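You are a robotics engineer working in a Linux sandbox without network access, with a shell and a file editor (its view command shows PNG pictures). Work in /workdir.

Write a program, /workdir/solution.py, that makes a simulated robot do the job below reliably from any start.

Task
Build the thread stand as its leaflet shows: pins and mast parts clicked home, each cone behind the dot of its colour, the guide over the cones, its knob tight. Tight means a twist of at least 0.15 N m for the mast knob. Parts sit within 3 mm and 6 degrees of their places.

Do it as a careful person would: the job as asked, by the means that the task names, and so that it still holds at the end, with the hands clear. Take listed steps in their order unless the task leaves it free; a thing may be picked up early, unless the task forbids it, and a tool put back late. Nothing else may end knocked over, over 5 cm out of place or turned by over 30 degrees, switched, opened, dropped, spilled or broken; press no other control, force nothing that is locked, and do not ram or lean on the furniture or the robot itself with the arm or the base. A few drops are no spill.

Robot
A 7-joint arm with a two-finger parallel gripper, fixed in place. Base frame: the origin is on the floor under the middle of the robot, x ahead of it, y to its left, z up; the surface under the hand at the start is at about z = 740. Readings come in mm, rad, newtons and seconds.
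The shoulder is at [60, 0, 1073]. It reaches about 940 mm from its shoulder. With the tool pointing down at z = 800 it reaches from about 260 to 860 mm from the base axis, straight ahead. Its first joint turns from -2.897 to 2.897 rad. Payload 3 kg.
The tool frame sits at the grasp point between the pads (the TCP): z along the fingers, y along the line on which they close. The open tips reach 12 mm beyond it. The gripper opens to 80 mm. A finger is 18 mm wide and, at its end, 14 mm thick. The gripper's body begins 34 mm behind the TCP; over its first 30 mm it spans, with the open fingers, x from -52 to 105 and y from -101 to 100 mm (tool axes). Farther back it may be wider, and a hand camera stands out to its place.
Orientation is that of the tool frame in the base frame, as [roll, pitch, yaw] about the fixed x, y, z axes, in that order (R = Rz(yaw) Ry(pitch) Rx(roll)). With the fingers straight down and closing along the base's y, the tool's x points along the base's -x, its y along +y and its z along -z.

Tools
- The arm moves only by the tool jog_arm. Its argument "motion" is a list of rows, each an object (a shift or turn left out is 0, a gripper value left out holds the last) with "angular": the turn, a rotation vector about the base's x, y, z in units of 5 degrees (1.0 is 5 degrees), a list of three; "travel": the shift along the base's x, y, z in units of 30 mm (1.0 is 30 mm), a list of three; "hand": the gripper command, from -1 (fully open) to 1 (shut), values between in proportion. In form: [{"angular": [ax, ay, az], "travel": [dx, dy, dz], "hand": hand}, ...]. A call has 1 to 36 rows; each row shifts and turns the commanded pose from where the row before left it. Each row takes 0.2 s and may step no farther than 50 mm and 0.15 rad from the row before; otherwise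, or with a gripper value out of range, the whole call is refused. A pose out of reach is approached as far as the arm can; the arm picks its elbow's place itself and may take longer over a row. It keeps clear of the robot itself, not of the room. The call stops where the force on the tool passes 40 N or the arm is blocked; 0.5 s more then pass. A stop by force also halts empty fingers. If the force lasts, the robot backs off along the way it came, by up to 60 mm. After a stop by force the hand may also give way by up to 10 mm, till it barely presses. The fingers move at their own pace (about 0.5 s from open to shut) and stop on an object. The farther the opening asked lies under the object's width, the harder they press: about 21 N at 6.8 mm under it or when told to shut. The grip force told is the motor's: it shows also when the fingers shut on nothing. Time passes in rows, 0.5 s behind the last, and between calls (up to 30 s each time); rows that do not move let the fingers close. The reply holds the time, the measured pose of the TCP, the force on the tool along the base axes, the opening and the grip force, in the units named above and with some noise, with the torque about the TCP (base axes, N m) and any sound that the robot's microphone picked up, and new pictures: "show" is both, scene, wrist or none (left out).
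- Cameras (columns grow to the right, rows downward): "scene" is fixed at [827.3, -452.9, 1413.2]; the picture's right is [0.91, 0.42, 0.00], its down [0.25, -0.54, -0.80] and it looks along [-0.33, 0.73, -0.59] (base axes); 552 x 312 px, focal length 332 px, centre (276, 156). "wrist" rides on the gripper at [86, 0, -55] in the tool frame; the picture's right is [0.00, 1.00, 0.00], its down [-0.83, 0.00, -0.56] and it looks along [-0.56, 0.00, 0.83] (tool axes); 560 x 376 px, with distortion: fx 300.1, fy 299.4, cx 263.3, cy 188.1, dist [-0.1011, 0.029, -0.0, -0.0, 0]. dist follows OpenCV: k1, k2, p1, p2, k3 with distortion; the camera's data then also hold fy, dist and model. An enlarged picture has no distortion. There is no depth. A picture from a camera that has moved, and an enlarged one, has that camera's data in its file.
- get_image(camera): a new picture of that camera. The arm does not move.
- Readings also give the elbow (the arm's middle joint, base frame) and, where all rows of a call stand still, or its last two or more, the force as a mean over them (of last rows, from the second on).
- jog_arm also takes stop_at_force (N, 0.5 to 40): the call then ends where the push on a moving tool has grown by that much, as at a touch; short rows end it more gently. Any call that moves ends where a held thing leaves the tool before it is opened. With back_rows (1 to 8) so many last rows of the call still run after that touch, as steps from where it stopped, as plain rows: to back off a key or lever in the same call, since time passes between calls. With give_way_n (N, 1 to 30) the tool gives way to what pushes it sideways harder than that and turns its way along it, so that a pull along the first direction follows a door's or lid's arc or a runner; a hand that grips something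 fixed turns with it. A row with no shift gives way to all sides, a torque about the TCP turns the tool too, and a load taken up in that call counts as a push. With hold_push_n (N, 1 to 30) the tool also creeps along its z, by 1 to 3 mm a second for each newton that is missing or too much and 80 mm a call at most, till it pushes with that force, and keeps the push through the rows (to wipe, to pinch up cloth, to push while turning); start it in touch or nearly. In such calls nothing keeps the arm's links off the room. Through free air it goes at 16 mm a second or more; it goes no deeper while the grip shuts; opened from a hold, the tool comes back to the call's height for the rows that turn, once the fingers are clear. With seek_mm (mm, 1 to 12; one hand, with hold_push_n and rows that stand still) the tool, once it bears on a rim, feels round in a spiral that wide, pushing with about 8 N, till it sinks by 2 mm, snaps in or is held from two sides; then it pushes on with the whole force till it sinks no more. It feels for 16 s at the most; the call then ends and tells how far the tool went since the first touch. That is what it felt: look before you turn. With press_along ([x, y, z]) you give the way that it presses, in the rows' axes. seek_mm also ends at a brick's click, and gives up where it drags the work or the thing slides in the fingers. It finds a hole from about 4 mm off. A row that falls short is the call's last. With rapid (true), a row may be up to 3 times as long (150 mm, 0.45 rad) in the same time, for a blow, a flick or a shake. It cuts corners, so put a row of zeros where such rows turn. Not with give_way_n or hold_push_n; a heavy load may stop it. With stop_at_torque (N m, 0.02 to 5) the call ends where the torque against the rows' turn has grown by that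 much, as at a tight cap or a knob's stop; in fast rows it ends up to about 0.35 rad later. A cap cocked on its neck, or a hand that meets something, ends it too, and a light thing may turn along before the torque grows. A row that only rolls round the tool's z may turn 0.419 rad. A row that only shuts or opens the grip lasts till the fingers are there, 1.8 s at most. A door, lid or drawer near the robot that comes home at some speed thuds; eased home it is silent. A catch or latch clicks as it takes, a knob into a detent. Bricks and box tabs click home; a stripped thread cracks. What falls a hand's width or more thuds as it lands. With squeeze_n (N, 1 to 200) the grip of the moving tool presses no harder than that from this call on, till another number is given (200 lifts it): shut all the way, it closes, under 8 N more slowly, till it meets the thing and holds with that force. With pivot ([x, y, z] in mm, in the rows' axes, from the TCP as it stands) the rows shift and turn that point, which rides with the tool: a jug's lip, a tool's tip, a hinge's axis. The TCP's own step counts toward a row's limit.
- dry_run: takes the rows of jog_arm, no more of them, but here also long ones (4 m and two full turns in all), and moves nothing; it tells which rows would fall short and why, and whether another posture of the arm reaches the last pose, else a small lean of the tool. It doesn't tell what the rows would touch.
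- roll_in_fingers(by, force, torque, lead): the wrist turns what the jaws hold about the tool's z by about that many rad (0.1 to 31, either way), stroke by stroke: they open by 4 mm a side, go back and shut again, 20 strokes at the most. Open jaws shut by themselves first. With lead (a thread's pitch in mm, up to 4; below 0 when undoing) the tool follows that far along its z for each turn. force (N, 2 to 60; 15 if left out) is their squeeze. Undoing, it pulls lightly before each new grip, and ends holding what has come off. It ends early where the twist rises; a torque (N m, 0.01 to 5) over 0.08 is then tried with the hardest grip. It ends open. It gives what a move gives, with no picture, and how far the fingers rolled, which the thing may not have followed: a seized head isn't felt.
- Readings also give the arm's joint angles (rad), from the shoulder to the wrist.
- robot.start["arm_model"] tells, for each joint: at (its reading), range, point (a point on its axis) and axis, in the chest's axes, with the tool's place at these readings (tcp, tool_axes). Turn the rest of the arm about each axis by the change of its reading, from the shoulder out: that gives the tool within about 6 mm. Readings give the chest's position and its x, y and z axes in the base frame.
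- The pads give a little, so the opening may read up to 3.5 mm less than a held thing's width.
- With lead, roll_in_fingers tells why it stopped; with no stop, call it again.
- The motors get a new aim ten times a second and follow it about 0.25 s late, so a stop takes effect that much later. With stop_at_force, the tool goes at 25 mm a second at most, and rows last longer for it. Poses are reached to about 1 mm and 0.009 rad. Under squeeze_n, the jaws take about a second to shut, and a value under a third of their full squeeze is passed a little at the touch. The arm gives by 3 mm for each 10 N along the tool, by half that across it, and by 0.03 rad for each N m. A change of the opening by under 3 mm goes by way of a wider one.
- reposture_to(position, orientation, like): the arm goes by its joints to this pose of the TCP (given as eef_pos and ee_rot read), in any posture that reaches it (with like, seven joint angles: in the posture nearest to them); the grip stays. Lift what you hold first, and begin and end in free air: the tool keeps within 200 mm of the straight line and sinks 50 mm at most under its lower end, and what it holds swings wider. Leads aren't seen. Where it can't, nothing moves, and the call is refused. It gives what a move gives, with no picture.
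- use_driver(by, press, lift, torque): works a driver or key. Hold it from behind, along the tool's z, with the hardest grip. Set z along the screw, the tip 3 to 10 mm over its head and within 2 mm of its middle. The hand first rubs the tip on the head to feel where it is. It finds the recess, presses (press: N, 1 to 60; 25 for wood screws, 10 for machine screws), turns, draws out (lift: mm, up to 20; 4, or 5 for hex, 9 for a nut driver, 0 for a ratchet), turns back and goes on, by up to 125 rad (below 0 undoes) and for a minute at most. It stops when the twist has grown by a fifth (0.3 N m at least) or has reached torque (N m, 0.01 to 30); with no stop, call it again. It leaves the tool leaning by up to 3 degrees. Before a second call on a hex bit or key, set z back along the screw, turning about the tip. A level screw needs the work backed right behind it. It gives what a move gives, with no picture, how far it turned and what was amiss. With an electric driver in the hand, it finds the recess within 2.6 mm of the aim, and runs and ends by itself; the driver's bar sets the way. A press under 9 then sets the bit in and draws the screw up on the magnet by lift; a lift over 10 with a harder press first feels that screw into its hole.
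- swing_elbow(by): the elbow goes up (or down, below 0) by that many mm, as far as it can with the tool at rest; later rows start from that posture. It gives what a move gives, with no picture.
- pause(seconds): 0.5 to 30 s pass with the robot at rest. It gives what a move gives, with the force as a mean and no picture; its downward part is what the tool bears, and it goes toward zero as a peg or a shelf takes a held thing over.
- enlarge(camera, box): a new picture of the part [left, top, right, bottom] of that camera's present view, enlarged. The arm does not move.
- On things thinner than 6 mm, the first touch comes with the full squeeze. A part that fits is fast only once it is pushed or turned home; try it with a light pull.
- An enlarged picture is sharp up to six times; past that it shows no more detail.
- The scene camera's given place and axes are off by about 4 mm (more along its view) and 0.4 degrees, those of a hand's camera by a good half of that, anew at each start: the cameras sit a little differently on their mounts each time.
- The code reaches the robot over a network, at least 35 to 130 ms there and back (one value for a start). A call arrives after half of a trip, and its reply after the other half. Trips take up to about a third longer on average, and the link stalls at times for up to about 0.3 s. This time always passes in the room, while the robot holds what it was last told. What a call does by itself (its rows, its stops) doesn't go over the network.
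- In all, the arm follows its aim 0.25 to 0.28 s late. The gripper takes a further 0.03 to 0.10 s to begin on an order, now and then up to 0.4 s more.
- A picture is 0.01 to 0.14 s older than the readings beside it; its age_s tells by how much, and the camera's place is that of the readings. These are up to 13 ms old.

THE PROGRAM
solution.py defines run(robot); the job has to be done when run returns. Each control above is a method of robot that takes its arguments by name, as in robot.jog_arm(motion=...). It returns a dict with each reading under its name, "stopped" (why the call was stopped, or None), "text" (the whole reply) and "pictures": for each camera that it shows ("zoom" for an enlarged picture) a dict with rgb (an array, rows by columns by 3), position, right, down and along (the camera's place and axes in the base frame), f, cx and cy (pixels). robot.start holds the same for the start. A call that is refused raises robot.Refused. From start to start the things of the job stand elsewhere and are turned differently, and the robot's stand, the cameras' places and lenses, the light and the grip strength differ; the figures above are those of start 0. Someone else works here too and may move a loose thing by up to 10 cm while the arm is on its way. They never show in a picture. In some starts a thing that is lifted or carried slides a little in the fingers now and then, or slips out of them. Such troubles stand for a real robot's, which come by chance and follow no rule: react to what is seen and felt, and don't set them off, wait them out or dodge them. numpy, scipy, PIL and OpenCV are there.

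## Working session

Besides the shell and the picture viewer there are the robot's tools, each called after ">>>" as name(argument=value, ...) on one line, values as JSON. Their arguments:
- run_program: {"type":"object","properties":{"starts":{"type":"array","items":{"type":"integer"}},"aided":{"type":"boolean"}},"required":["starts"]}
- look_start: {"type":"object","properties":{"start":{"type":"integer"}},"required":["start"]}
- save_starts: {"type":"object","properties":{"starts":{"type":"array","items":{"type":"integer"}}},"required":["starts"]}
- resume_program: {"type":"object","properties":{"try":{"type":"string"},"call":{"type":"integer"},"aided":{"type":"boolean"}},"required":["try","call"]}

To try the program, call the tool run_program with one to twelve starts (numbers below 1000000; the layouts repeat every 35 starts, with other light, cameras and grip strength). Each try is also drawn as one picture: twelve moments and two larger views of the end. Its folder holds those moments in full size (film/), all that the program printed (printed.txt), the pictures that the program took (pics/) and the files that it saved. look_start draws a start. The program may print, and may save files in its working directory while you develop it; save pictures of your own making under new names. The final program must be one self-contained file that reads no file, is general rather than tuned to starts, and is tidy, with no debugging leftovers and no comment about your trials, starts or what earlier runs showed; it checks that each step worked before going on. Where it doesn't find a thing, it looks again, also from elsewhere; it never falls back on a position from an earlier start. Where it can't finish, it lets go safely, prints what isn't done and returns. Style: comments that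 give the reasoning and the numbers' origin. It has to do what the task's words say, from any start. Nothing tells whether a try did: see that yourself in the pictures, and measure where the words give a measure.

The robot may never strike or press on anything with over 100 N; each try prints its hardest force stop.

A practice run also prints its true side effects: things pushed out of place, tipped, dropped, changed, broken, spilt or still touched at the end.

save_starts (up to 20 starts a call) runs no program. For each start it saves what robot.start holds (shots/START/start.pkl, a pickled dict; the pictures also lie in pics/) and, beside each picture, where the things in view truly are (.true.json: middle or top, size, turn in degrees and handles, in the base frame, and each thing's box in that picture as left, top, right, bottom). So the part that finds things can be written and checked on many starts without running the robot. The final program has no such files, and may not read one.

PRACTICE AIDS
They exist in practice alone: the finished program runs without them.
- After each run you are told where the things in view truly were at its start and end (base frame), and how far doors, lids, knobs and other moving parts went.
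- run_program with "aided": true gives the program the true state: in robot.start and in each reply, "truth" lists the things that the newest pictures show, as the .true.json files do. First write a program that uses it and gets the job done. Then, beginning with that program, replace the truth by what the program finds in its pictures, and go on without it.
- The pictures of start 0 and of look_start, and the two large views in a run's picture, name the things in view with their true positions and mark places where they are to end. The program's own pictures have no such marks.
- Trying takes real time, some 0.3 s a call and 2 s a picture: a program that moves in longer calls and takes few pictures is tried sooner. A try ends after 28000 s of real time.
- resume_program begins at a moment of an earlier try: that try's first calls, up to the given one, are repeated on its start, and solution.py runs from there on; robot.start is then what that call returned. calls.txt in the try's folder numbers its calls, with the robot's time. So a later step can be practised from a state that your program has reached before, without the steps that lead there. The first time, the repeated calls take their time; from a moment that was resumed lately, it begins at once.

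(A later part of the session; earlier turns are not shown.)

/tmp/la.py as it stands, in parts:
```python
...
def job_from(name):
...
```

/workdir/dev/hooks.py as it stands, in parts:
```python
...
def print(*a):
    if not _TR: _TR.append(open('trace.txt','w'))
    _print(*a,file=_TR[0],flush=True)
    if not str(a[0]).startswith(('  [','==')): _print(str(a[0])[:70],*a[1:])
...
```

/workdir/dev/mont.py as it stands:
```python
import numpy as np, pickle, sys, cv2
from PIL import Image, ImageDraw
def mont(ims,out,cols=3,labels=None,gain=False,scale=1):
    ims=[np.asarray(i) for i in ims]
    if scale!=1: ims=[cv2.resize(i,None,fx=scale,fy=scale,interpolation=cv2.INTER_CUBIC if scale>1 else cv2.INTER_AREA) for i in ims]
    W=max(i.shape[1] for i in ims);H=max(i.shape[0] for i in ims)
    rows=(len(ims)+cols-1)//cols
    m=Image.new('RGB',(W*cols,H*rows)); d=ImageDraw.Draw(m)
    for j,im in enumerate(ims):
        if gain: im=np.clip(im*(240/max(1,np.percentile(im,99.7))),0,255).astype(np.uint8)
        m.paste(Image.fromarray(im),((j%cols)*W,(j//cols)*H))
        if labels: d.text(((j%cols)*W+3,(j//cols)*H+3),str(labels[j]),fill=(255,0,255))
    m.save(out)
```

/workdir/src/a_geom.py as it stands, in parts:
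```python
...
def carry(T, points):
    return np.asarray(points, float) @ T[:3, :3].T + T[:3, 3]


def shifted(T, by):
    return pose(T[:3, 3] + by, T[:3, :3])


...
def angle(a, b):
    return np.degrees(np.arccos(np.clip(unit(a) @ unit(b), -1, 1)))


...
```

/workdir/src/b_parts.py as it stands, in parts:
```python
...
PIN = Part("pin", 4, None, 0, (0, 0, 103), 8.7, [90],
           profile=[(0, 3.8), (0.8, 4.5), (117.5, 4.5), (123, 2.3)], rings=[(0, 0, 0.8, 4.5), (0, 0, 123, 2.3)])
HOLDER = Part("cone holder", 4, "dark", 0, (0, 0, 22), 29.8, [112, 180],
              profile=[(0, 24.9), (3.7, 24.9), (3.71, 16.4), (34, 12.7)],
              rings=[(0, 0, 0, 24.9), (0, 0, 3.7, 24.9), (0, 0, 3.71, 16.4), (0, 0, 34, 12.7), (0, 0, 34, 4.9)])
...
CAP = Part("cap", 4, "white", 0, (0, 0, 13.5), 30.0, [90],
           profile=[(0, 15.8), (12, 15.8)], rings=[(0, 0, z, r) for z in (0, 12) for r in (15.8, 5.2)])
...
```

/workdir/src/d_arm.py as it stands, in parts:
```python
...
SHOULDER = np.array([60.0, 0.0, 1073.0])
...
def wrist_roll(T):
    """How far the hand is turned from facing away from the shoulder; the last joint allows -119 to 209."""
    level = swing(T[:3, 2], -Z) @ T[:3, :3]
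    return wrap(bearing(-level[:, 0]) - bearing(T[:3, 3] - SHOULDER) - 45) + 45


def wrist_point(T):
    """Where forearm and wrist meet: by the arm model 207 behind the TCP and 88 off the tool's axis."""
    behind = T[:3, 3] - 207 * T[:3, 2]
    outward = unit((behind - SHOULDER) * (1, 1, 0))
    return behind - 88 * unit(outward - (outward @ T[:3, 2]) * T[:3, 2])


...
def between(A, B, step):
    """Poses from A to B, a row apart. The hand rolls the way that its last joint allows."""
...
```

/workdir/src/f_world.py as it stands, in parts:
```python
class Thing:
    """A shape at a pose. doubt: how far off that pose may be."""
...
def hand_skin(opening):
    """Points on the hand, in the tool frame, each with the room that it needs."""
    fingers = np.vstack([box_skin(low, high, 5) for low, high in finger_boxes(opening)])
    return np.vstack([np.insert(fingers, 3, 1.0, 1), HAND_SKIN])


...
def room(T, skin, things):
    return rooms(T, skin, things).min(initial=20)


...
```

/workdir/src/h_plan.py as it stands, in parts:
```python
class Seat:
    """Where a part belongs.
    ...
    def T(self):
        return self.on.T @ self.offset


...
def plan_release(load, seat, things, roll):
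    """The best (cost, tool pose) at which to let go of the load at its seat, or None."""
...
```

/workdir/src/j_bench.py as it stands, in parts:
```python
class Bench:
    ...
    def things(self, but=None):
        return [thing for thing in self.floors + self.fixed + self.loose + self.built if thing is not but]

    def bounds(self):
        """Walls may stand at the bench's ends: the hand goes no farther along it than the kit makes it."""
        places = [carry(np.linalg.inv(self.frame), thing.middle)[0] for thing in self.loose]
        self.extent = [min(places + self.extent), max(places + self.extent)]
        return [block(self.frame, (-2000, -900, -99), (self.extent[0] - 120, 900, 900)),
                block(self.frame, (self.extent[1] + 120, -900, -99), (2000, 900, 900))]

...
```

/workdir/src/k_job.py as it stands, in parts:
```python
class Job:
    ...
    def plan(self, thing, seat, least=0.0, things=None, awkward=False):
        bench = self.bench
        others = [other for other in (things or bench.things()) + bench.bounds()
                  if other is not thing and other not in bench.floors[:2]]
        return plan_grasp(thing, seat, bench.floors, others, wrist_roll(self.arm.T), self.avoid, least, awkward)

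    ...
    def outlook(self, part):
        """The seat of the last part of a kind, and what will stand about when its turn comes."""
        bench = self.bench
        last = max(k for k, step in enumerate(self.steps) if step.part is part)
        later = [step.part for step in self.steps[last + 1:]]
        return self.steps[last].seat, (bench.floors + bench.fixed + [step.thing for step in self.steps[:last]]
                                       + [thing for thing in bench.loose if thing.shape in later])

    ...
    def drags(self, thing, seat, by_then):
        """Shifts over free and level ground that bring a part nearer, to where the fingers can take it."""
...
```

```bash
cd /workdir; cat src/j_bench.py src/f_world.py
```

```text
class Bench:
    """What is known of the things on the bench, and the looking that keeps it true."""

    def __init__(self, arm):
        self.arm = arm
        self.plate = self.board = None
        self.frame = None             # the plate's pose as first found: x runs along the bench
        self.extent = [-410, 440]     # of the board and the loose parts along it
        self.floors = [block(pose(Z * BENCH), (-2000, -2000, -99), (2000, 2000, 0))]
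        self.fixed, self.loose, self.built = [], [], []
        self.dots, self.phantoms = [], []
        self.load = None              # what the fingers hold, in the tool frame
        self.last_seen = None         # where to look first for a part that has gone

    def things(self, but=None):
        return [thing for thing in self.floors + self.fixed + self.loose + self.built if thing is not but]

    def bounds(self):
        """Walls may stand at the bench's ends: the hand goes no farther along it than the kit makes it."""
        places = [carry(np.linalg.inv(self.frame), thing.middle)[0] for thing in self.loose]
        self.extent = [min(places + self.extent), max(places + self.extent)]
        return [block(self.frame, (-2000, -900, -99), (self.extent[0] - 120, 900, 900)),
                block(self.frame, (self.extent[1] + 120, -900, -99), (2000, 900, 900))]

    def skin(self, opening):
        """Points on the hand and on what it holds, while the fingers go to that opening."""
        skin = hand_skin(max(self.arm.opening, opening or 0))
        if self.load:
            return np.vstack([skin, np.insert(carry(self.load.T, self.load.shape.skin()), 3, 1.0, 1)])
        return skin

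    def travel(self, goal, opening=None, step=45.0):
        way = route(self.arm.T, goal, self.skin(opening), self.things())
        if way is None:
            raise Trouble("no free way")
        self.arm.move(*way, opening=opening, step=step if len(way) == 1 else 45.0)

    def go_see(self, points, distance, dip, apart=()):
        """Take the camera to where it sees the points well, along a line apart from the given ones."""
        arm, target = self.arm, points.mean(0)
        options = []
        for heading, steep in lattice(range(0, 360, 15), range(dip - 32, min(dip + 17, 90), 8)):
            T = arm.facing(target, heading, steep, distance)
            if reachable(T):
                eye = arm.camera(T).eye
                options.append((abs(steep - dip) + 0.06 * abs(wrist_roll(T) - wrist_roll(arm.T))
                                + 80 * hidden(points, eye, self.fixed + self.built + self.floors[2:]).mean()
                                + sum(max(0, 40 - angle(target - eye, line)) for line in apart), T))
        # The hand keeps over the tallest loose part, wherever that may have been put.
        cover = block(pose(Z * (BOARD_TOP + MAST.height)), (-2000, -2000, -99), (2000, 2000, 0))
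        opening = None if self.load else 80
        obstacles, skin = self.things() + self.bounds() + [cover], self.skin(opening)
        failures = 0
        for _, T in sorted(options, key=lambda option: option[0]):
            if failures < 4 and room(T, skin, obstacles) > 5:
                try:
                    return self.travel(T, opening)
                except Trouble:
                    failures += 1
        raise Trouble("no place to look from")

    def look_at(self, thing, margin=14):
        return self.arm.look(around(thing.shape, thing.T, margin), self.things(but=thing))

    def confirm(self, thing, views):
        """Bring a loose part's pose up to date; strike it from the books if it isn't there any more."""
        T, quality = locate(thing, views[-1:], self.floors)
        if quality < CONVINCING:
            self.loose.remove(thing)
            self.phantoms.append(thing.middle)
            self.last_seen = thing.middle
            raise Trouble("it is not where it was")
        thing.T = T
        if len(views) > 1:
            # The earlier view fixes the range, unless the part was moved in between.
            T, quality = locate(thing, views, self.floors, span=2)
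            if quality > CONVINCING and np.linalg.norm(T[:3, 3] - thing.T[:3, 3]) < 3:
                thing.T = T

    def inspect(self, thing):
        """Confirm a loose part by a close look from two sides."""
        views = []
        for _ in range(2):
            self.go_see(carry(thing.T, thing.shape.core), 270, 64, [thing.middle - view.eye for view in views])
            views.append(self.look_at(thing))
            self.confirm(thing, views)

    def find_plate(self):
        """Sweep the hand camera round, starting where the scene camera is aimed."""
        arm = self.arm
        scene = Camera(arm.robot.start["pictures"]["scene"], np.zeros(6))
        aim = bearing(scene.on_level(scene.size / 2, BENCH) - SHOULDER)
        arm.move(shifted(arm.T, Z * max(0, BENCH + 320 - arm.place[2])))
        for by, radius in [(by, radius) for radius in (570, 450, 660) for by in (0, -30, 30, -60, 60)]:
            T = arm.facing(SHOULDER * (1, 1, 0) + turn(Z, aim + by) @ X * radius + Z * PLATE_TOP, aim + by, 70, 410)
            if reachable(T):
                arm.move(T)
                view = arm.look()
                plate = find_plate(view)
                if plate is not None:
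                    return plate, view
        raise Trouble("the base plate is not to be seen")

    def overview(self, dip=80):
        """Wide pictures of the whole bench within reach."""
        views = []
        for x, y in ((-130, -90), (-370, -90), (-370, 130), (-130, 130), (130, 130), (390, 130), (390, -90), (130, -90)):
            try:
                self.go_see(carry(self.frame, [(x, y, -20)]), 400, dip)
                views.append(self.arm.look())
            except Trouble:
                continue
        return views

    def survey(self):
        """Find the plate, true the camera on it, then find everything else."""
        arm = self.arm
        T, first = self.find_plate()
        self.frame = T
        close = []
        for by, dip, distance in ((0, 88, 260), (55, 60, 300), (0, 48, 330), (-55, 60, 300)):
            goal = arm.facing(T[:3, 3], bearing(T[:3, 1]) + by, dip, distance)
            if reachable(goal, 5) and not arm.follow([goal]):
                close.append(arm.look(around(PLATE, T, 5)))
        # Until the leaflet is placed, the hand keeps above its height behind the plate.
        self.fixed = [block(T, (-900, 130, -99), (900, 900, 235))]
        views = [first] + self.overview()
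        marks = carry(T, PLATE.creases[:, :3])
        arm.mount, T = calibrate(close + [view for view in views if view.shows(view.project(marks)).mean() > 0.8], T)
        arm.white = white_of(T, views)
        for view in views:
            view.remount(arm.mount)
            view.white = arm.white
        self.dots = [hue(carry(T, lattice(x + np.arange(-3, 4), [DOT_ROW], [0])), views) for x in PIN_PLACES]
        self.plate, self.board = Thing(PLATE, T), Thing(BOARD, find_board(T, views))
        self.floors += [self.board, self.plate]
        # The leaflet's stand fills the room under its slanted face.
        self.fixed = [block(find_leaflet(self.board.T, views), LEAFLET.low, LEAFLET.high + 90 * Y, 3.0)]
        self.take_stock(views, self.spots(), [part for part in PARTS if part.paint])
        self.stock_racks(views)
        if any(self.missing(part) for part in PARTS):
            self.take_stock(views + self.overview(dip=64), self.spots(), PARTS)

    def stock_racks(self, views):
        """Steel is faint from afar, but its racks aren't. Each slot gets a close look before it is emptied."""
        for rack, part in ((PIN_RACK, PIN), (MAST_RACK, EXTENSION)):
            T = find_rack(rack, self.board.T, views, self.floors[2:])
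            if T is not None:
                self.floors.append(Thing(rack, T, 1.0))
                for foot in (T @ pose(X * slot) for slot in rack.slots):
                    there = [thing for thing in self.loose if thing.distance(foot[:3, 3] + 50 * Z) < 3]
                    if there and there[0].shape is MAST:
                        there[0].T = shifted(foot, 3 * Z)   # it hangs on its shoulder
                    elif not there and self.missing(part):
                        self.loose.append(Thing(part, foot, 2.0))

    def find_stand(self):
        """The plate lies loose: find it afresh by its dots, and with it all that is built on it."""
        for distance in (400, 480):
            self.go_see(carry(self.plate.T, lattice(PIN_PLACES, [DOT_ROW], [0])), distance, 60)
            T = find_plate(self.arm.look(), self.plate.T, self.built)
            if T is not None:
                motion = T @ np.linalg.inv(self.plate.T)
                if np.abs(carry(motion, around(PLATE, self.plate.T, 0)) - around(PLATE, self.plate.T, 0)).max() > 2:
                    for thing in [self.plate] + self.built:
                        thing.T = motion @ thing.T
                return

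    def free_places(self, part, axes, things):
        """The three freest places on the board for a part turned that way, as offsets from the board."""
        hull = (part.hull - part.middle) @ axes.T
        spots = lattice(np.arange(-360, 361, 20.0), np.arange(-120, 121, 20.0), [-hull[:, 2].min()])
        spots = spots[box_distance(spots[:, None, :2] + hull[:, :2], BOARD.low[:2], BOARD.high[:2]).max(1) < -15]
        points = carry(self.board.T, spots[:, None] + hull)
        # Tall neighbours are in the way of the hand's body, which is 100 wider than the fingers.
        gaps = np.min([thing.distance(points).min(1) - 40 * (thing.middle[2] > BOARD_TOP + 30) for thing in things], 0)
        worth = np.minimum(gaps, 70) - 0.1 * np.abs(np.hypot(*points[:, 0, :2].T) - 560)
        for _ in range(3):
            best = worth.argmax()
            if gaps[best] > 20 and worth[best] > -99:
                yield spots[best] - axes @ part.middle
            worth[np.linalg.norm(spots - spots[best], axis=1) < 70] = -99

    def spots(self, centre=None, radius=0.0):
        spots = carry(self.frame, lattice(np.arange(-570, 601, 30.0), np.arange(-220, 350, 30.0), [0]))
        return spots if centre is None else spots[np.linalg.norm((spots - centre)[:, :2], axis=1) < radius]

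    def dot_of(self, thing):
        """The number of the dot whose colour a cone has; None for other parts."""
        return None if thing.hue is None else int(np.argmin(np.abs(wrap(thing.hue - np.array(self.dots)))))

    def missing(self, part):
        return part.count - sum(thing.shape is part for thing in self.loose + self.built)

    def take_stock(self, views, spots, parts, toppled=False):
        """Add the parts that are missing from the books and show in these views."""
        for part in parts:
            for thing in discover(part, views, spots, self.floors, self.things(), self.missing(part), toppled,
                                  self.phantoms):
                self.loose.append(thing)
                if part is CONE:
                    thing.hue = hue(carry(thing.T, part.core), views)

    def look_around(self, centre, part):
        """Look at a stretch of bench from three sides, for a part that is missing."""
        centre = np.r_[centre[:2], BOARD_TOP + 30]
        views = []
        for dip in (80, 56, 56):
            self.go_see(centre[None], 310, dip, [centre - view.eye for view in views])
            views.append(self.arm.look())
        for toppled in (False, True):
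            self.take_stock(views, self.spots(centre, 190), [part], toppled)

    def hunt(self, part):
        """Look for a part that has gone: near where it was, then all over the bench."""
        if self.missing(part) and self.last_seen is not None:
            self.look_around(self.last_seen, part)
        if self.missing(part):
            views = self.overview(dip=72)
            for toppled in (False, True):
                self.take_stock(views, self.spots(), [part], toppled)
        if self.missing(part):
            # It may lie in a light that spoils its colour: be less strict about that from now on.
            self.arm.leeway = min(0.12, self.arm.leeway + 0.04)


class Thing:
    """A shape at a pose. doubt: how far off that pose may be."""

    def __init__(self, shape, T, doubt=0.0):
        self.shape, self.T, self.doubt = shape, T, doubt
        self.hue = None    # of a cone's thread

    @property
    def middle(self):
        return carry(self.T, self.shape.middle)

    def meets(self, low, high):
        """Whether its bounding box reaches into that one."""
        half = np.abs(self.T[:3, :3]) @ (self.shape.high - self.shape.low) / 2
        return bool((self.middle + half > low).all() and (self.middle - half < high).all())

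    def distance(self, points):
        return self.shape.distance((points - self.T[:3, 3]) @ self.T[:3, :3])


def block(T, low, high, doubt=0.0):
    return Thing(Shape(boxes=[(low, high)], edged=False), T, doubt)


# The hand's body, the plug and the camera on it, and the wrist: low corner, high corner, room to keep.
HAND = [((-33, -102, -100), (33, 102, -34), 4), ((-53, -35, -110), (-33, 35, -45), 5),
        ((33, -32, -110), (107, 32, -44), 6), ((-60, -60, -260), (60, 60, -100), 15)]
HAND_SKIN = np.vstack([np.insert(box_skin(low, high, 9 + room / 2), 3, room, 1) for low, high, room in HAND])


@functools.lru_cache(100)
def hand_skin(opening):
    """Points on the hand, in the tool frame, each with the room that it needs."""
    fingers = np.vstack([box_skin(low, high, 5) for low, high in finger_boxes(opening)])
    return np.vstack([np.insert(fingers, 3, 1.0, 1), HAND_SKIN])


def rooms(T, skin, things):
    """For each thing, how much more room than they need the hand and forearm have with the tool at T, up to 20."""
    points = np.vstack([carry(T, skin[:, :3]), forearm(T)])
    needs = np.r_[skin[:, 3], np.full(len(FOREARM), FOREARM_RADIUS)]
    low, high = (points - needs[:, None]).min(0) - 25, (points + needs[:, None]).max(0) + 25
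    return np.array([min(20, (thing.distance(points) - needs).min() - thing.doubt) if thing.meets(low, high)
                     else 20 for thing in things])


def room(T, skin, things):
    return rooms(T, skin, things).min(initial=20)


def route(start, goal, skin, things):
    """Poses that lead to the goal: straight if that is free, else over the top at the lowest free height."""
    ends = [(T[:3, 3], rooms(T, skin, things) - 1) for T in (start, goal)]

    def free(A, B, upright):
        for T in between(A, B, 15):
            # The hand may be close to a thing at either end; on its way it gains room, up to 12.
            need = np.min([np.minimum(at_end, 1) if upright else at_end + 0.2 * np.linalg.norm(T[:3, 3] - end)
                           for end, at_end in ends], 0)
            if not reachable(T, 3) or (rooms(T, skin, things) < np.minimum(need, 12)).any():
                return False
        return True

    if free(start, goal, False):
        return [goal]
    top = max(start[2, 3], goal[2, 3])
    for z in np.arange(top, max(top + 70, 1200), 25):
        up, over = (shifted(T, Z * (z - T[2, 3])) for T in (start, goal))
        if free(up, over, False) and free(start, up, True) and free(over, goal, True):
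            return [up, over, goal]
    return None


def hidden(points, eye, things):
    """Which of the points the things hide from the eye."""
    covered = np.zeros(len(points), bool)
    if len(points):
        rays = points + np.r_[1.5:180:4, 190:300:20][:, None, None] * unit(eye - points)
        low, high = rays[[0, -1]].min((0, 1)), rays[[0, -1]].max((0, 1))
        for thing in things:
            if thing.meets(low, high):
                covered |= (thing.distance(rays) < -0.3).any(0)
    return covered
```

```bash
cd /workdir; cat src/d_arm.py dev/hooks.py dev/dv.py; cat /tmp/la.py; echo -----; cat /tmp/p3.py
```

```text
class Trouble(Exception):
    """A step went wrong in a way that looking again may mend."""


SHOULDER = np.array([60.0, 0.0, 1073.0])
FINGERS_DOWN = np.diag([-1.0, 1.0, -1.0])
FOREARM, FOREARM_RADIUS = lattice((0, 50, 100, 150), (-50, 0, 50)), 55


def tool_axes(heading, lean=0.0):
    """Fingers down and the camera looking along the heading; a lean above 0 tips the fingers that way."""
    return turn(Z, heading) @ turn(Y, -lean) @ FINGERS_DOWN


def wrist_roll(T):
    """How far the hand is turned from facing away from the shoulder; the last joint allows -119 to 209."""
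    level = swing(T[:3, 2], -Z) @ T[:3, :3]
    return wrap(bearing(-level[:, 0]) - bearing(T[:3, 3] - SHOULDER) - 45) + 45


def wrist_point(T):
    """Where forearm and wrist meet: by the arm model 207 behind the TCP and 88 off the tool's axis."""
    behind = T[:3, 3] - 207 * T[:3, 2]
    outward = unit((behind - SHOULDER) * (1, 1, 0))
    return behind - 88 * unit(outward - (outward @ T[:3, 2]) * T[:3, 2])


def forearm(T):
    """Points along the forearm, which is 393 long and rises to the elbow; the upper arm is 327 long."""
    wrist = wrist_point(T)
    span = np.linalg.norm(SHOULDER - wrist)
    inward = (SHOULDER - wrist) / span
    upward = unit(Z - inward[2] * inward)
    cosine = min(1.0, (span ** 2 + 393 ** 2 - 327 ** 2) / (2 * 393 * span))
    along = cosine * inward + np.sqrt(1 - cosine ** 2) * upward
    return wrist + FOREARM @ np.array([along, unit(np.array([inward[1], -inward[0], 0]))])


def reachable(T, spare=15.0):
    """The arm is straight with its wrist 719 from the shoulder, and folded at 230; spare: mm to keep in hand."""
    return (235 + spare < np.linalg.norm(wrist_point(T) - SHOULDER) < 719 - spare
            and abs(wrist_roll(T) - 45) < 162 - spare / 2)


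def between(A, B, step):
    """Poses from A to B, a row apart. The hand rolls the way that its last joint allows."""
    headings = [wrist_roll(T) + bearing(T[:3, 3] - SHOULDER) for T in (A, B)]
    leans = [Rotation.from_matrix(swing(-Z, T[:3, 2])).as_rotvec() for T in (A, B)]
    turning = np.hypot(np.radians(headings[1] - headings[0]), np.linalg.norm(leans[1] - leans[0]))
    count = int(max(np.linalg.norm(B[:3, 3] - A[:3, 3]) / step, turning / min(0.125, step / 100))) + 1
    return [pose(A[:3, 3] + s * (B[:3, 3] - A[:3, 3]),
                 Rotation.from_rotvec(leans[0] + s * (leans[1] - leans[0])).as_matrix()
                 @ tool_axes(headings[0] + s * (headings[1] - headings[0])))
            for s in np.arange(1, count + 1) / count]


class Arm:
    """The robot's controls, in poses."""

    def __init__(self, robot):
        self.robot = robot
        self.mount, self.white, self.leeway = np.zeros(6), None, 0.0
        self.snapped = False    # whether a snap was heard since this was last cleared
        self.note(robot.start)
        self.first = self.T, robot.start["pictures"]["wrist"]
        self.at_rest = True

    def note(self, reply):
        self.reply = reply
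        self.T = pose(reply["eef_pos"], Rotation.from_euler("xyz", reply["ee_rot"]).as_matrix())
        self.opening = reply["grip_width"]
        self.snapped |= "snap" in reply.get("text", "")
        return reply

    @property
    def place(self):
        return self.T[:3, 3]

    @property
    def empty(self):
        """Shut fingers with nothing between them."""
        return self.opening < 3

    def jog(self, rows, **options):
        self.at_rest = False
        return self.note(self.robot.jog_arm(motion=rows, **options))

    def rest(self):
        """The arm creeps by up to 1 mm more after a move; pictures and fine moves wait for that."""
        if not self.at_rest:
            self.note(self.robot.pause(seconds=0.5))
            self.at_rest = True

    def follow(self, poses, opening=None, step=45.0, **options):
        """Go through the poses; give why the arm stopped early, if it did."""
        rows, last = [], self.T
        for goal in poses:
            # The arm follows 0.25 s late: still rows keep it from cutting the corner.
            rows += [{}, {}] if rows else []
            for T in between(last, goal, step):
                spin = Rotation.from_matrix(T[:3, :3] @ last[:3, :3].T).as_rotvec(degrees=True)
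                rows.append({"travel": list((T[:3, 3] - last[:3, 3]) / 30), "angular": list(spin / 5)})
                last = T
        if opening is not None:
            rows[0]["hand"] = 1 - opening / 40
        for first in range(0, len(rows), 36):
            if self.jog(rows[first:first + 36], **options)["stopped"]:
                return self.reply["stopped"]
        return None

    def move(self, *poses, **options):
        stopped = self.follow(poses, **options)
        if stopped:
            raise Trouble(stopped)

    def settle(self, T, within=0.6, point=np.zeros(3)):
        """Correct until a point riding with the tool is level with its place; each move errs by about 1 mm."""
        for _ in range(5):
            self.rest()
            off = carry(T, point) - carry(self.T, point)
            askew = Rotation.from_matrix(T[:3, :3] @ self.T[:3, :3].T).magnitude() > 0.012
            if np.linalg.norm(off[:2]) < within and abs(off[2]) < within + 0.7 and not askew:
                return
            if askew:
                self.move(T, step=20)
            else:
                self.move(shifted(self.T, off), step=20)

    def grip(self, opening):
        self.jog([{"hand": 1 - min(opening, 80) / 40}])

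    def press(self, force, rows=10, **options):
        """Creep straight down until the tool pushes with that force."""
        self.jog([{}] * rows, hold_push_n=force, press_along=[0, 0, -1], **options)

    def roll(self, by, **options):
        """Turn the knob between the fingers; its stud is 5 thick, an M5 with a pitch of 0.8."""
        return self.note(self.robot.roll_in_fingers(by=by, force=20, lead=0.8 * np.sign(by), **options))

    def tighten(self):
        """Turn till the twist is well over the 0.15 N m asked for; give the angle that took, 0 if it never is."""
        rolled = 0.0
        for _ in range(5):
            rolled += abs(self.roll(31, torque=0.25)["fingers rolled"])
            if self.reply["stopped"]:
                return max(rolled, 0.01) * ("torque asked for" in self.reply["stopped"])
        return 0.0

    def camera(self, T=None):
        """The hand camera as it is with the tool at T."""
        camera = Camera(self.first[1], self.mount)
        motion = (self.T if T is None else T) @ np.linalg.inv(self.first[0])
        camera.eye, camera.axes = carry(motion, camera.eye), motion[:3, :3] @ camera.axes
        return camera

    def look(self, points=None, screen=()):
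        """A hand camera picture, enlarged (sharp up to six times) to just hold the points."""
        self.rest()
        if points is None:
            picture = self.robot.get_image(camera="wrist")["pictures"]["wrist"]
        else:
            camera = self.camera()
            pixels = np.clip(camera.project(points), 0, camera.size)
            low, high = pixels.min(0), pixels.max(0)
            half = camera.size / 2 * np.clip(((high - low) / camera.size).max(), 1 / 6, 1)
            middle = np.clip((low + high) / 2, half, camera.size - half)
            box = np.r_[middle - half, middle + half]
            picture = self.robot.enlarge(camera="wrist", box=[float(v) for v in box])["pictures"]["zoom"]
        view = View(picture, self.mount, self.T, self.opening)
        view.white, view.leeway, view.screen = self.white, self.leeway, list(screen)
        return view

    def facing(self, target, heading, dip, distance):
        """The tool pose at which the camera looks at the target along a heading, dip degrees down."""
        T = pose(axes=tool_axes(heading, 55.8 - dip))   # the camera dips 55.8 with the fingers straight down
        camera = self.camera(T)
        return shifted(T, target - distance * camera.axes[:, 2] - camera.eye)


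def around(shape, T, margin):
    """The corners of a part's box, with a margin."""
    return carry(T, lattice(*zip(shape.low - margin, shape.high + margin)))


# ---- development logging ----
import pickle, time as _time, traceback
_print=print; _TR=[]
def print(*a):
    if not _TR: _TR.append(open('trace.txt','w'))
    _print(*a,file=_TR[0],flush=True)
    if not str(a[0]).startswith(('  [','==')): _print(str(a[0])[:70],*a[1:])
_LOG=[]; _PICS={}; _JOB=[None]
np.set_printoptions(precision=1,suppress=True,linewidth=200)
def _pv(v):
    k=id(v.picture)
    if k not in _PICS:
        p=dict(v.picture); p['rgb']=cv2.imencode('.png',np.ascontiguousarray(v.rgb))[1]
        _PICS[k]=(len(_PICS),p,cv2.imencode('.png',v.clear)[1],v.picture)
    return dict(pic=_PICS[k][0],eye=v.eye,axes=v.axes,white=v.white,screen=[_pt(t) for t in v.screen])
def _name(sh):
    for n in 'PIN HOLDER CONE CAP MAST EXTENSION GUIDE KNOB PLATE BOARD LEAFLET PIN_RACK MAST_RACK'.split():
        if globals()[n] is sh: return n
    return sh.boxes[0]
def _pt(t): return (_name(t.shape),t.T.copy(),t.doubt,t.hue)
def _say(*a): print('  [%d %.0fs]'%(_N[0],_JOB[0].arm.reply['time']),*a)
def _rel(p): return carry(np.linalg.inv(_JOB[0].bench.frame),p)
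_TRUTH=[]
def _true(shape,middle):
    if not _TRUTH: return None
    key={'pin':'pin','cone holder':'holder','cone':'thread cone','cap':'cap','black mast':'black mast','mast extension':'extension','guide':'guide','knob':'knob'}[shape.name]
    c=[t for n,tr in _TRUTH[-2:][::-1] if n>=_N[0]-1 for t in tr if key in t['name']]
    if not c: return None
    t=min(c,key=lambda t:round(np.linalg.norm(t['centre']-middle)/3))
    return t if np.linalg.norm(t['centre']-middle)<40 else None
_N=[0]; _Q=[0]
_refine=refine
def refine(shape,T,views,slack,**k):
    r=_refine(shape,T,views,slack,**k); _Q.append(r[1])
    if slack[2]==0.05:
        _LOG.append(dict(k='target',n=_N[0],shape=_name(shape),T0=T.copy(),T=r[0],q=r[1],views=[_pv(v) for v in views]))
        _say('target',len(_LOG)-1,_name(shape),r[0][:3,3]-T[:3,3],'q%.2f'%r[1])
    return r
_locate=locate
_QUIET=[0]
def locate(thing,views,*a,**k):
    T,q=_locate(thing,views,*a,**k)
    if _QUIET[0]: _QUIET.append(q); return T,q
    _LOG.append(dict(k='locate',n=_N[0],shape=_name(thing.shape),T0=thing.T.copy(),T=T,q=q,views=[_pv(v) for v in views]))
    _say('locate',len(_LOG)-1,_name(thing.shape),len(views),'q%.2f'%q,_rel(T[:3,3]),'d',T[:3,3]-thing.T[:3,3],'tilt %.1f'%angle(T[:3,2],Z),*_vs(thing.shape,T,np.eye(3)))
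    return T,q
def _vs(shape,T,R):
    m=carry(T,shape.middle); t=_true(shape,m); _LOG[-1]['true']=t
    return () if t is None else ('TRUE',(t['centre']-m)@R,t['tilt'])
_held=held
def held(load,tool,views):
    _Q[:]=[0]; T=_held(load,tool,views)
    _LOG.append(dict(k='held',n=_N[0],shape=_name(load.shape),T0=load.T.copy(),T=T,tool=tool.copy(),q=list(_Q),views=[_pv(v) for v in views]))
    _say('held',len(_LOG)-1,'q%d/%d'%(100*_Q[1],100*max(_Q)),*(('NONE',) if T is None else ('foot',T[:3,3],'d',T[:3,3]-load.T[:3,3],'turn %.1f'%angle(T[:3,2],load.T[:3,2]))),'w%.1f'%_JOB[0].arm.opening,*_vs(load.shape,tool@(load.T if T is None else T),tool[:3,:3]))
    return T
_discover=discover
def discover(part,views,spots,floors,known,count,toppled=False,phantoms=()):
    t=_time.time(); kn=[_pt(x) for x in known]; _QUIET[:]=[1]; r=_discover(part,views,spots,floors,known,count,toppled,phantoms); qs=sorted(_QUIET[1:])[::-1][:count+3]; _QUIET[:]=[0]
    if count>0:
        _LOG.append(dict(k='discover',n=_N[0],shape=_name(part),views=[_pv(v) for v in views],spots=spots,floors=[_pt(x) for x in floors],known=kn,count=count,toppled=toppled,found=[_pt(x) for x in r]))
        _say('discover',len(_LOG)-1,part.name,toppled,'%d/%d'%(len(r),count),[(*_rel(x.middle).round().astype(int).tolist(),round(angle(x.T[:3,2],Z))) for x in r],[round(100*q) for q in qs],'%.0fs'%(_time.time()-t))
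    return r
_plan_grasp=plan_grasp
def plan_grasp(thing,seat,floors,others,roll,avoid=(),least=0.0,awkward=False):
    t=_time.time(); r=_plan_grasp(thing,seat,floors,others,roll,avoid,least,awkward)
    if r and _DROP['step']<0 and thing.doubt and seat and seat.on.shape is not HOLDER and seat.on.shape is not BOARD: return r
    _LOG.append(dict(k='plan',n=_N[0],thing=_pt(thing),seat=seat and (_pt(seat.on),seat.offset,seat.depth,seat.push,seat.fall),floors=[_pt(x) for x in floors],others=[_pt(x) for x in others],roll=roll,r=r and (r.T,r.opening),least=least,awkward=awkward))
    _say('plan',len(_LOG)-1,thing.shape.name,least,'AWK' if awkward else '',seat and _name(seat.on.shape),*(('NONE',) if not r else ('roll %.0f tilt %.0f side %.0f pitch %.0f open %.0f'%(wrist_roll(r.T),angle(r.T[:3,2],-Z),90-angle(r.T[:3,1],Z),r.way[1],r.opening),)),'%.1fs'%(_time.time()-t))
    return r
_press=Arm.press
def _p(self,force,**k):
    _press(self,force,**k); L=_JOB[0].bench.load
    _say('press',force,k,'snap' if self.snapped else '','foot',_rel((self.T@L.T if L else self.T)[:3,3]),'F',np.array(self.reply['wrist_force']),self.reply['stopped'] or '')
Arm.press=_p
class _Robot:
    def __init__(s,r): s._r=r; s.start=r.start; s.Refused=r.Refused
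    def __getattr__(s,n):
        f=getattr(s._r,n)
        def g(**k):
            r=f(**k); _N[0]+=1
            t=r.get('text','')
            if r.get('truth') and n in ('enlarge','get_image'): _TRUTH.append((_N[0],r['truth']))
            if r.get('stopped') or 'heard' in t or n=='roll_in_fingers':
                _say('!',n,r.get('stopped'),t[t.find('heard'):][:60].split('\n')[0] if 'heard' in t else '','at',np.array(r.get('eef_pos',[])),'F',np.array(r.get('wrist_force',[])),'w',r.get('grip_width'),r.get('fingers rolled',''))
            return r
        return g
_init=Job.__init__
def _i(self,robot): _init(self,robot); _JOB[0]=self
Job.__init__=_i
_fit=Job.fit
def _f(self,step):
    _DROP['step']=self.steps.index(step)
    print('==',_DROP['step'],step.part.name,step.dot,'cpu %.0f'%_time.process_time()); r=_fit(self,step)
    if STOP_AFTER and len(self.bench.built)>=STOP_AFTER: raise Trouble('dev stop')
    return r
_skew=Job.skew
def _s(self,g):
    r=_skew(self,g); _say('skew %.1f'%r,'q%.2f'%max(_Q[-4:]),[(t['yaw'],t['tilt']) for n,x in _TRUTH[-1:] for t in x if 'guide' in t['name']]); return r
Job.skew=_s
_DROP={'step':-1,'done':set(),'armed':False}
DROPS=()
_line_up=Job.line_up
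def _l(self,seat):
    _DROP['armed']=_DROP['step'] in DROPS and _DROP['step'] not in _DROP['done']
    return _line_up(self,seat)
Job.line_up=_l
_jog=Arm.jog
def _j(self,rows,**k):
    if _DROP['armed'] and len(rows)>2:
        _DROP['armed']=False; _DROP['done'].add(_DROP['step'])
        rng=np.random.default_rng(int(abs(self.place).sum()*100))
        n=int(rng.integers(1,max(2,int(len(rows)*DROP_SHARE))))
        _jog(self,rows[:n],**k)
        _jog(self,[{'hand':1-(self.opening+8)/40}]); _jog(self,[{'hand':1}])
        _say('DEV DROP row',n,'of',len(rows),_rel(self.place))
        self.reply=dict(self.reply,stopped='the held thing left the tool'); return self.reply
    return _jog(self,rows,**k)
Arm.jog=_j
DROP_SHARE=0.8
Job.fit=_f
STOP_AFTER=0
_run=run
def run(robot):
    try: _run(_Robot(robot))
    except Exception: print('CRASH',traceback.format_exc())
    j=_JOB[0]
    pickle.dump(dict(truth=_TRUTH,frame=j.bench.frame,log=_LOG,pics={i:(p,c) for i,p,c,_ in _PICS.values()},mount=j.arm.mount,plate=j.bench.plate and j.bench.plate.T,things=[_pt(t) for t in j.bench.things()]),open('log.pkl','wb'))
import sys,pickle,glob,json,time; sys.path.insert(0,'/workdir/dev')
import os
os.system("rm -f /workdir/pics/a.png")
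from mont import mont
for f in sorted(glob.glob('/workdir/src/[a-y]*.py')): exec(compile(open(f).read(),f,'exec'))
np.set_printoptions(precision=2,suppress=True,linewidth=170)
def uv(u,v,z): return np.array([(u+v)*.70711,(v-u)*.70711,z])
def touv(p): return np.round([(p[0]-p[1])*.70711,(p[0]+p[1])*.70711,p[2]],2)
def toolpose(r): return pose(r['eef_pos'],Rotation.from_euler('xyz',r['ee_rot']).as_matrix())
def draw(view,items,up=1,crop=None):
    im=np.clip(view.rgb*(235/max(1,np.percentile(view.rgb,99.7))),0,255).astype(np.uint8)
    im=cv2.resize(im,None,fx=up,fy=up,interpolation=cv2.INTER_CUBIC)
    for sh,T in items:
        _,px,_=view.outline(sh,T)
        for q,s in zip(px,view.shows(px)):
            if np.abs(q).max()<5000: cv2.circle(im,tuple(np.round(((q+.5)*up-.5)*16).astype(int)),14,(255,0,0) if s else (0,160,255),-1,cv2.LINE_AA,4)
    return im
def load(run):
    L=pickle.load(open(f'/workdir/runs/{run}/log.pkl','rb'))
    return L,{t:[View(p,L['mount'],T,o) for tag,p,T,o in L['log'] if tag==t] for t in ('first','cal','survey')}
STARTS=(2,4,5,7,9,10,11,13,15,16,17,19)
def truth(s):
    out={}
    for f in glob.glob(f'/workdir/shots/{s%35}/pics/*.true.json'):
        for t in json.load(open(f))['things']: out[(t['name'],tuple(t['centre']))]=t
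    return list(out.values())
def prep(s,run='011'):
    L,V=load(f'{run}_start{s}'); P=L['plate']
    extra=[v for v in V['survey']+V['first'] if v.shows(v.project(carry(P,PLATE.creases[:,:3]))).mean()>.8]
    m,P=calibrate(V['cal']+extra,P)
    views=V['survey']+V['first']
    white=colours(carry(P,lattice(np.arange(-120,121,20),[25],[0])),views)
    for v in views+V['cal']: v.remount(m); v.white=white
    return P,views,V['cal']
def ut(t):
    n,T,d,h=t; th=Thing(globals()[n] if isinstance(n,str) else Shape(boxes=[n],edged=False),T,d); th.hue=h; return th
class Run:
    def __init__(s,name):
        s.__dict__.update(pickle.load(open(glob.glob(f'/workdir/runs/{name}/log.pkl')[0],'rb')))
    def view(s,d):
        p,c=s.pics[d['pic']]; p=dict(p); p['rgb']=cv2.imdecode(p['rgb'],1)
        v=View(p,np.zeros(6)); v.eye,v.axes,v.white=d['eye'],d['axes'],d['white']; v.clear=cv2.imdecode(c,0); v.screen=[ut(t) for t in d['screen']]
        return v
    def views(s,i): return [s.view(d) for d in s.log[i]['views']]
    def ims(s,i,up=1):
        e=s.log[i]; sh=globals()[e['shape']]
        if e['k']=='discover': return [draw(v,[(sh,t[1]) for t in e['found']],up) for v in s.views(i)]
        T=e['T'] if e['T'] is not None else e['T0']
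        if e['k']=='held': T=e['tool']@T
        return [draw(v,[(sh,T)],up) for v in s.views(i)]
def show(name,idx,cols=3,scale=1):
    R=Run(name); ims=[];lab=[]
    for i in idx:
        x=R.ims(i); ims+=x; lab+=['%d %s %s'%(i,R.log[i]['k'],'NONE' if R.log[i].get('T',0) is None else '')]*len(x)
    mont(ims,'/workdir/pics/a.png',cols,lab,scale=scale)
def useat(s): on,off,depth,push,fall=s; S=Seat(ut(on),off[:3,3],depth,push,fall); return S
exec(open('/workdir/dev/dv.py').read())
class FA:
    T=pose((500,0,1100),FINGERS_DOWN); opening=80
def job_from(name):
    R=Run(name); e=[e for e in R.log if e['k']=='plan' and e['thing'][0]=='PIN'][0]
    j=Job.__new__(Job); j.arm=FA(); j.bench=b=Bench(j.arm); j.avoid=[]; j.troubles=(Trouble,)
    b.frame=R.frame; fl=[ut(t) for t in e['floors']]; b.floors=fl; b.board,b.plate=fl[1],fl[2]
    fl[1].T=pose(fl[1].T[:3,3]*(1,1,0)+Z*BOARD_TOP,turn(Z,bearing(fl[1].T[:3,0])))
    for t in [ut(e['thing'])]+[ut(t) for t in e['others']]:
        if t.shape in PARTS: b.loose.append(t)
        elif t.shape not in (PLATE,BOARD,PIN_RACK,MAST_RACK) and abs(t.shape.low[0]+212)<1: t.doubt=3; b.fixed.append(t)
    j.steps=j.leaflet(); return j
if __name__=='__main__':
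  for name in sys.argv[1:]:
    j=job_from(name); b=j.bench; t0=time.time(); rel=lambda p:carry(np.linalg.inv(b.frame),p).round()
    print(name,len(b.loose),len(b.floors),len(b.fixed))
    for part in HOLDER,CAP:
        seat,by=j.outlook(part)
        for t in b.loose:
            if t.shape is part and not j.plan(t,seat,0,by):
                print('  ',part.name,rel(t.middle),'now',bool(j.plan(t,None)),'awk',bool(j.plan(t,None,4,by,awkward=True)),'%.0fs'%(time.time()-t0))
                bore=Seat(t,5*Z,part.height-5)
                ds=list(itertools.islice(j.drags(t,seat,by),5)); print('   drags',[rel(t.middle+d)[:2] for d in ds],'%.0fs'%(time.time()-t0))
                for pin in b.loose:
                    if pin.shape is PIN:
                        g=j.plan(pin,bore)
                        if g:
                            L=Thing(PIN,np.linalg.inv(g.T)@pin.T); T=plan_release(L,bore,b.things()+b.bounds(),0)[1]
                            print('   pin',rel(pin.middle),g.way,'roll %.0f room %.1f d %.0f'%(wrist_roll(T),room(T,hand_skin(9),b.things()),np.linalg.norm(wrist_point(T)-SHOULDER)),[round(min(room(U,hand_skin(9),b.things(but=t)) for U in between(T,shifted(T,d),10))) for d in ds],'seat',bool(plan_release(L,j.steps[0].seat,b.things(),0)),'%.0fs'%(time.time()-t0),flush=True)
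                        else: print('   pin',rel(pin.middle),None)
-----
exec(open('/workdir/dev/dv.py').read())
for a in sys.argv[1:]:
    name,i=a.split(':'); R=Run(name); e=R.log[int(i)]; th=ut(e['thing']); floors=[ut(t) for t in e['floors']]; others=[ut(t) for t in e['others']]
    for t in others:
        if t.doubt==8: t.doubt=3
    floors[1].T=pose(floors[1].T[:3,3]*(1,1,0)+Z*BOARD_TOP,turn(Z,bearing(floors[1].T[:3,0])))
    for seat,least,awk in ((useat(e['seat']),0,False),(None,0,True),(None,-3,True)):
        t0=time.time(); g=plan_grasp(th,seat,floors,others,e['roll'],(),least,awk)
        print(a,least,awk,'%.1fs'%(time.time()-t0),g and ('roll %.0f tilt %.0f side %.0f pitch %d aside %.0f open %d z %.1f d %.0f room %.1f cost %.0f'%(wrist_roll(g.T),angle(g.T[:3,2],-Z),90-angle(g.T[:3,1],Z),g.way[1],np.linalg.norm(g.aside),g.opening,g.T[2,3]-th.T[2,3],np.linalg.norm(wrist_point(g.T)-SHOULDER),room(g.T,hand_skin(g.opening),others),g.cost)),flush=True)
        if g: break
```

View /workdir/start0/pics/000_scene.png

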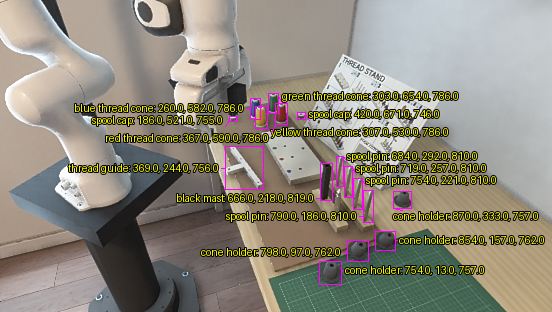

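```bash
cd /workdir; export OMP_NUM_THREADS=1; ls runs | tail -12; cat > /tmp/lb.py <<'EOF'
exec(open('/tmp/la.py').read().split("if __name__")[0])
j=job_from('015_start0'); b=j.bench; rel=lambda p:carry(np.linalg.inv(b.frame),p).round()
print('shoulder',rel(SHOULDER))
for t in b.things():
    print(getattr(t.shape,'name',type(t.shape).__name__),rel(t.middle),t.shape.high-t.shape.low,round(angle(t.T[:3,2],Z)))
EOF
python3 /tmp/lb.py
```

```text
014_start6
014_start7
014_start8
014_start9
015_start0
015_start10
015_start11
015_start12
015_start2
015_start4
015_start8
015_start9
shoulder [ -34. -571.  302.]
Shape [ -76. -613.  -80.] [4000. 4000.   99.] 0
Shape [  3. -42. -26.] [800. 300.   9.] 0
Shape [  2.  13. -10.] [280.  124.   23.2] 0
Rack [277.  75. -11.] [190.   32.   20.5] 0
Rack [277.  11. -11.] [150.   32.   20.5] 0
Shape [ 19. 285.  79.] [424.  93. 299.] 30
pin [202.  75.  40.] [  9.   9. 123.] 0
guide [  13. -181.  -14.] [224.  73.  14.] 0
cone [-303.  -18.   16.] [46. 46. 75.] 0
cone [-323.   64.   16.] [46. 46. 75.] 0
cone [-233.   63.   16.] [46. 46. 75.] 0
cone [-233.  -22.   16.] [46. 46. 75.] 0
black mast [242.  11.  49.] [ 16.7  16.7 134. ] 0
cone holder [449. -73. -13.] [49.8 49.8 34. ] 0
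cone holder [305. 237. -13.] [49.8 49.8 34. ] 0
cone holder [420.  18.  -8.] [49.8 49.8 34. ] 12
cone holder [418. 100.  -8.] [49.8 49.8 34. ] 13
cap [-252.  158.  -24.] [31.6 31.6 12. ] 0
cap [-397. -163.  -16.] [31.6 31.6 12. ] 0
cap [-448.  -40.  -25.] [31.6 31.6 12. ] 1
cap [-312. -113.  -16.] [31.6 31.6 12. ] 0
knob [-153. -112.  -14.] [23.4 23.4 15.7] 0
pin [252.  75.  40.] [  9.   9. 123.] 0
pin [302.  75.  40.] [  9.   9. 123.] 0
pin [352.  75.  40.] [  9.   9. 123.] 0
mast extension [312.  11.  36.] [ 10.  10. 114.] 0
```

```bash
cd /workdir; export OMP_NUM_THREADS=1; cat > /tmp/lc.py <<'EOF'
exec(open('/tmp/la.py').read().split("if __name__")[0])
for name in sys.argv[1:]:
    j=job_from(name); b=j.bench; t0=time.time(); rel=lambda p:carry(np.linalg.inv(b.frame),p).round()
    pins=sorted([t for t in b.loose if t.shape is PIN],key=lambda t:np.linalg.norm(t.middle-SHOULDER))
    for p,s in zip(pins[:3],j.steps): b.loose.remove(p); b.built.append(s.thing)
    pin=pins[3]; print(name,'last pin',rel(pin.middle))
    for part in HOLDER,CAP:
        seat,by=j.outlook(part)
        for t in b.loose:
            if t.shape is part and not j.plan(t,seat,0,by):
                print('  ',part.name,rel(t.middle),'now',bool(j.plan(t,None)),'awk',bool(j.plan(t,None,4,by,awkward=True)),'%.0fs'%(time.time()-t0))
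                bore=Seat(t,5*Z,part.height-5)
                ds=list(itertools.islice(j.drags(t,seat,by),6)); print('   drags',[rel(t.middle+d)[:2] for d in ds],'%.0fs'%(time.time()-t0))
                g=j.plan(pin,bore)
                if g:
                    th=b.things(but=pin)
                    L=Thing(PIN,np.linalg.inv(g.T)@pin.T); T=plan_release(L,bore,th+b.bounds(),0)[1]
                    th=[x for x in th if x is not t]
                    print('   pin',g.way,'roll %.0f room %.1f d %.0f'%(wrist_roll(T),room(T,hand_skin(9),th),np.linalg.norm(wrist_point(T)-SHOULDER)),[round(min(room(U,hand_skin(9),th) for U in between(T,shifted(T,d),10))) for d in ds],'seat',bool(plan_release(L,j.steps[3].seat,th,0)),'%.0fs'%(time.time()-t0),flush=True)
                else: print('   pin',None)
EOF
timeout 550 python3 /tmp/lc.py 015_start0 & OMP_NUM_THREADS=1 timeout 550 python3 /tmp/lc.py 015_start8 015_start11 > /tmp/o2; wait; cat /tmp/o2
```

```text
015_start0 last pin [352.  75.  40.]
   cone holder [305. 237. -13.] now False awk False 12s
   drags [array([274., 163.]), array([301., 157.]), array([329., 160.]), array([266., 144.]), array([300., 137.]), array([335., 141.])] 28s
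   pin (0, 30) roll 12 room 11.9 d 700 [-7, -7, 3, -14, -16, -8] seat True 31s
015_start8 last pin [352.  74.  37.]
   cone holder [310. 159. -17.] now False awk False 33s
   drags [] 42s
   pin (0, 20) roll 5 room 8.6 d 702 [] seat True 43s
015_start11 last pin [351.  71.  35.]
   cone holder [269. 148. -18.] now False awk True 11s
   drags [] 19s
   pin (0, 15) roll -11 room 7.1 d 693 [] seat True 20s
```

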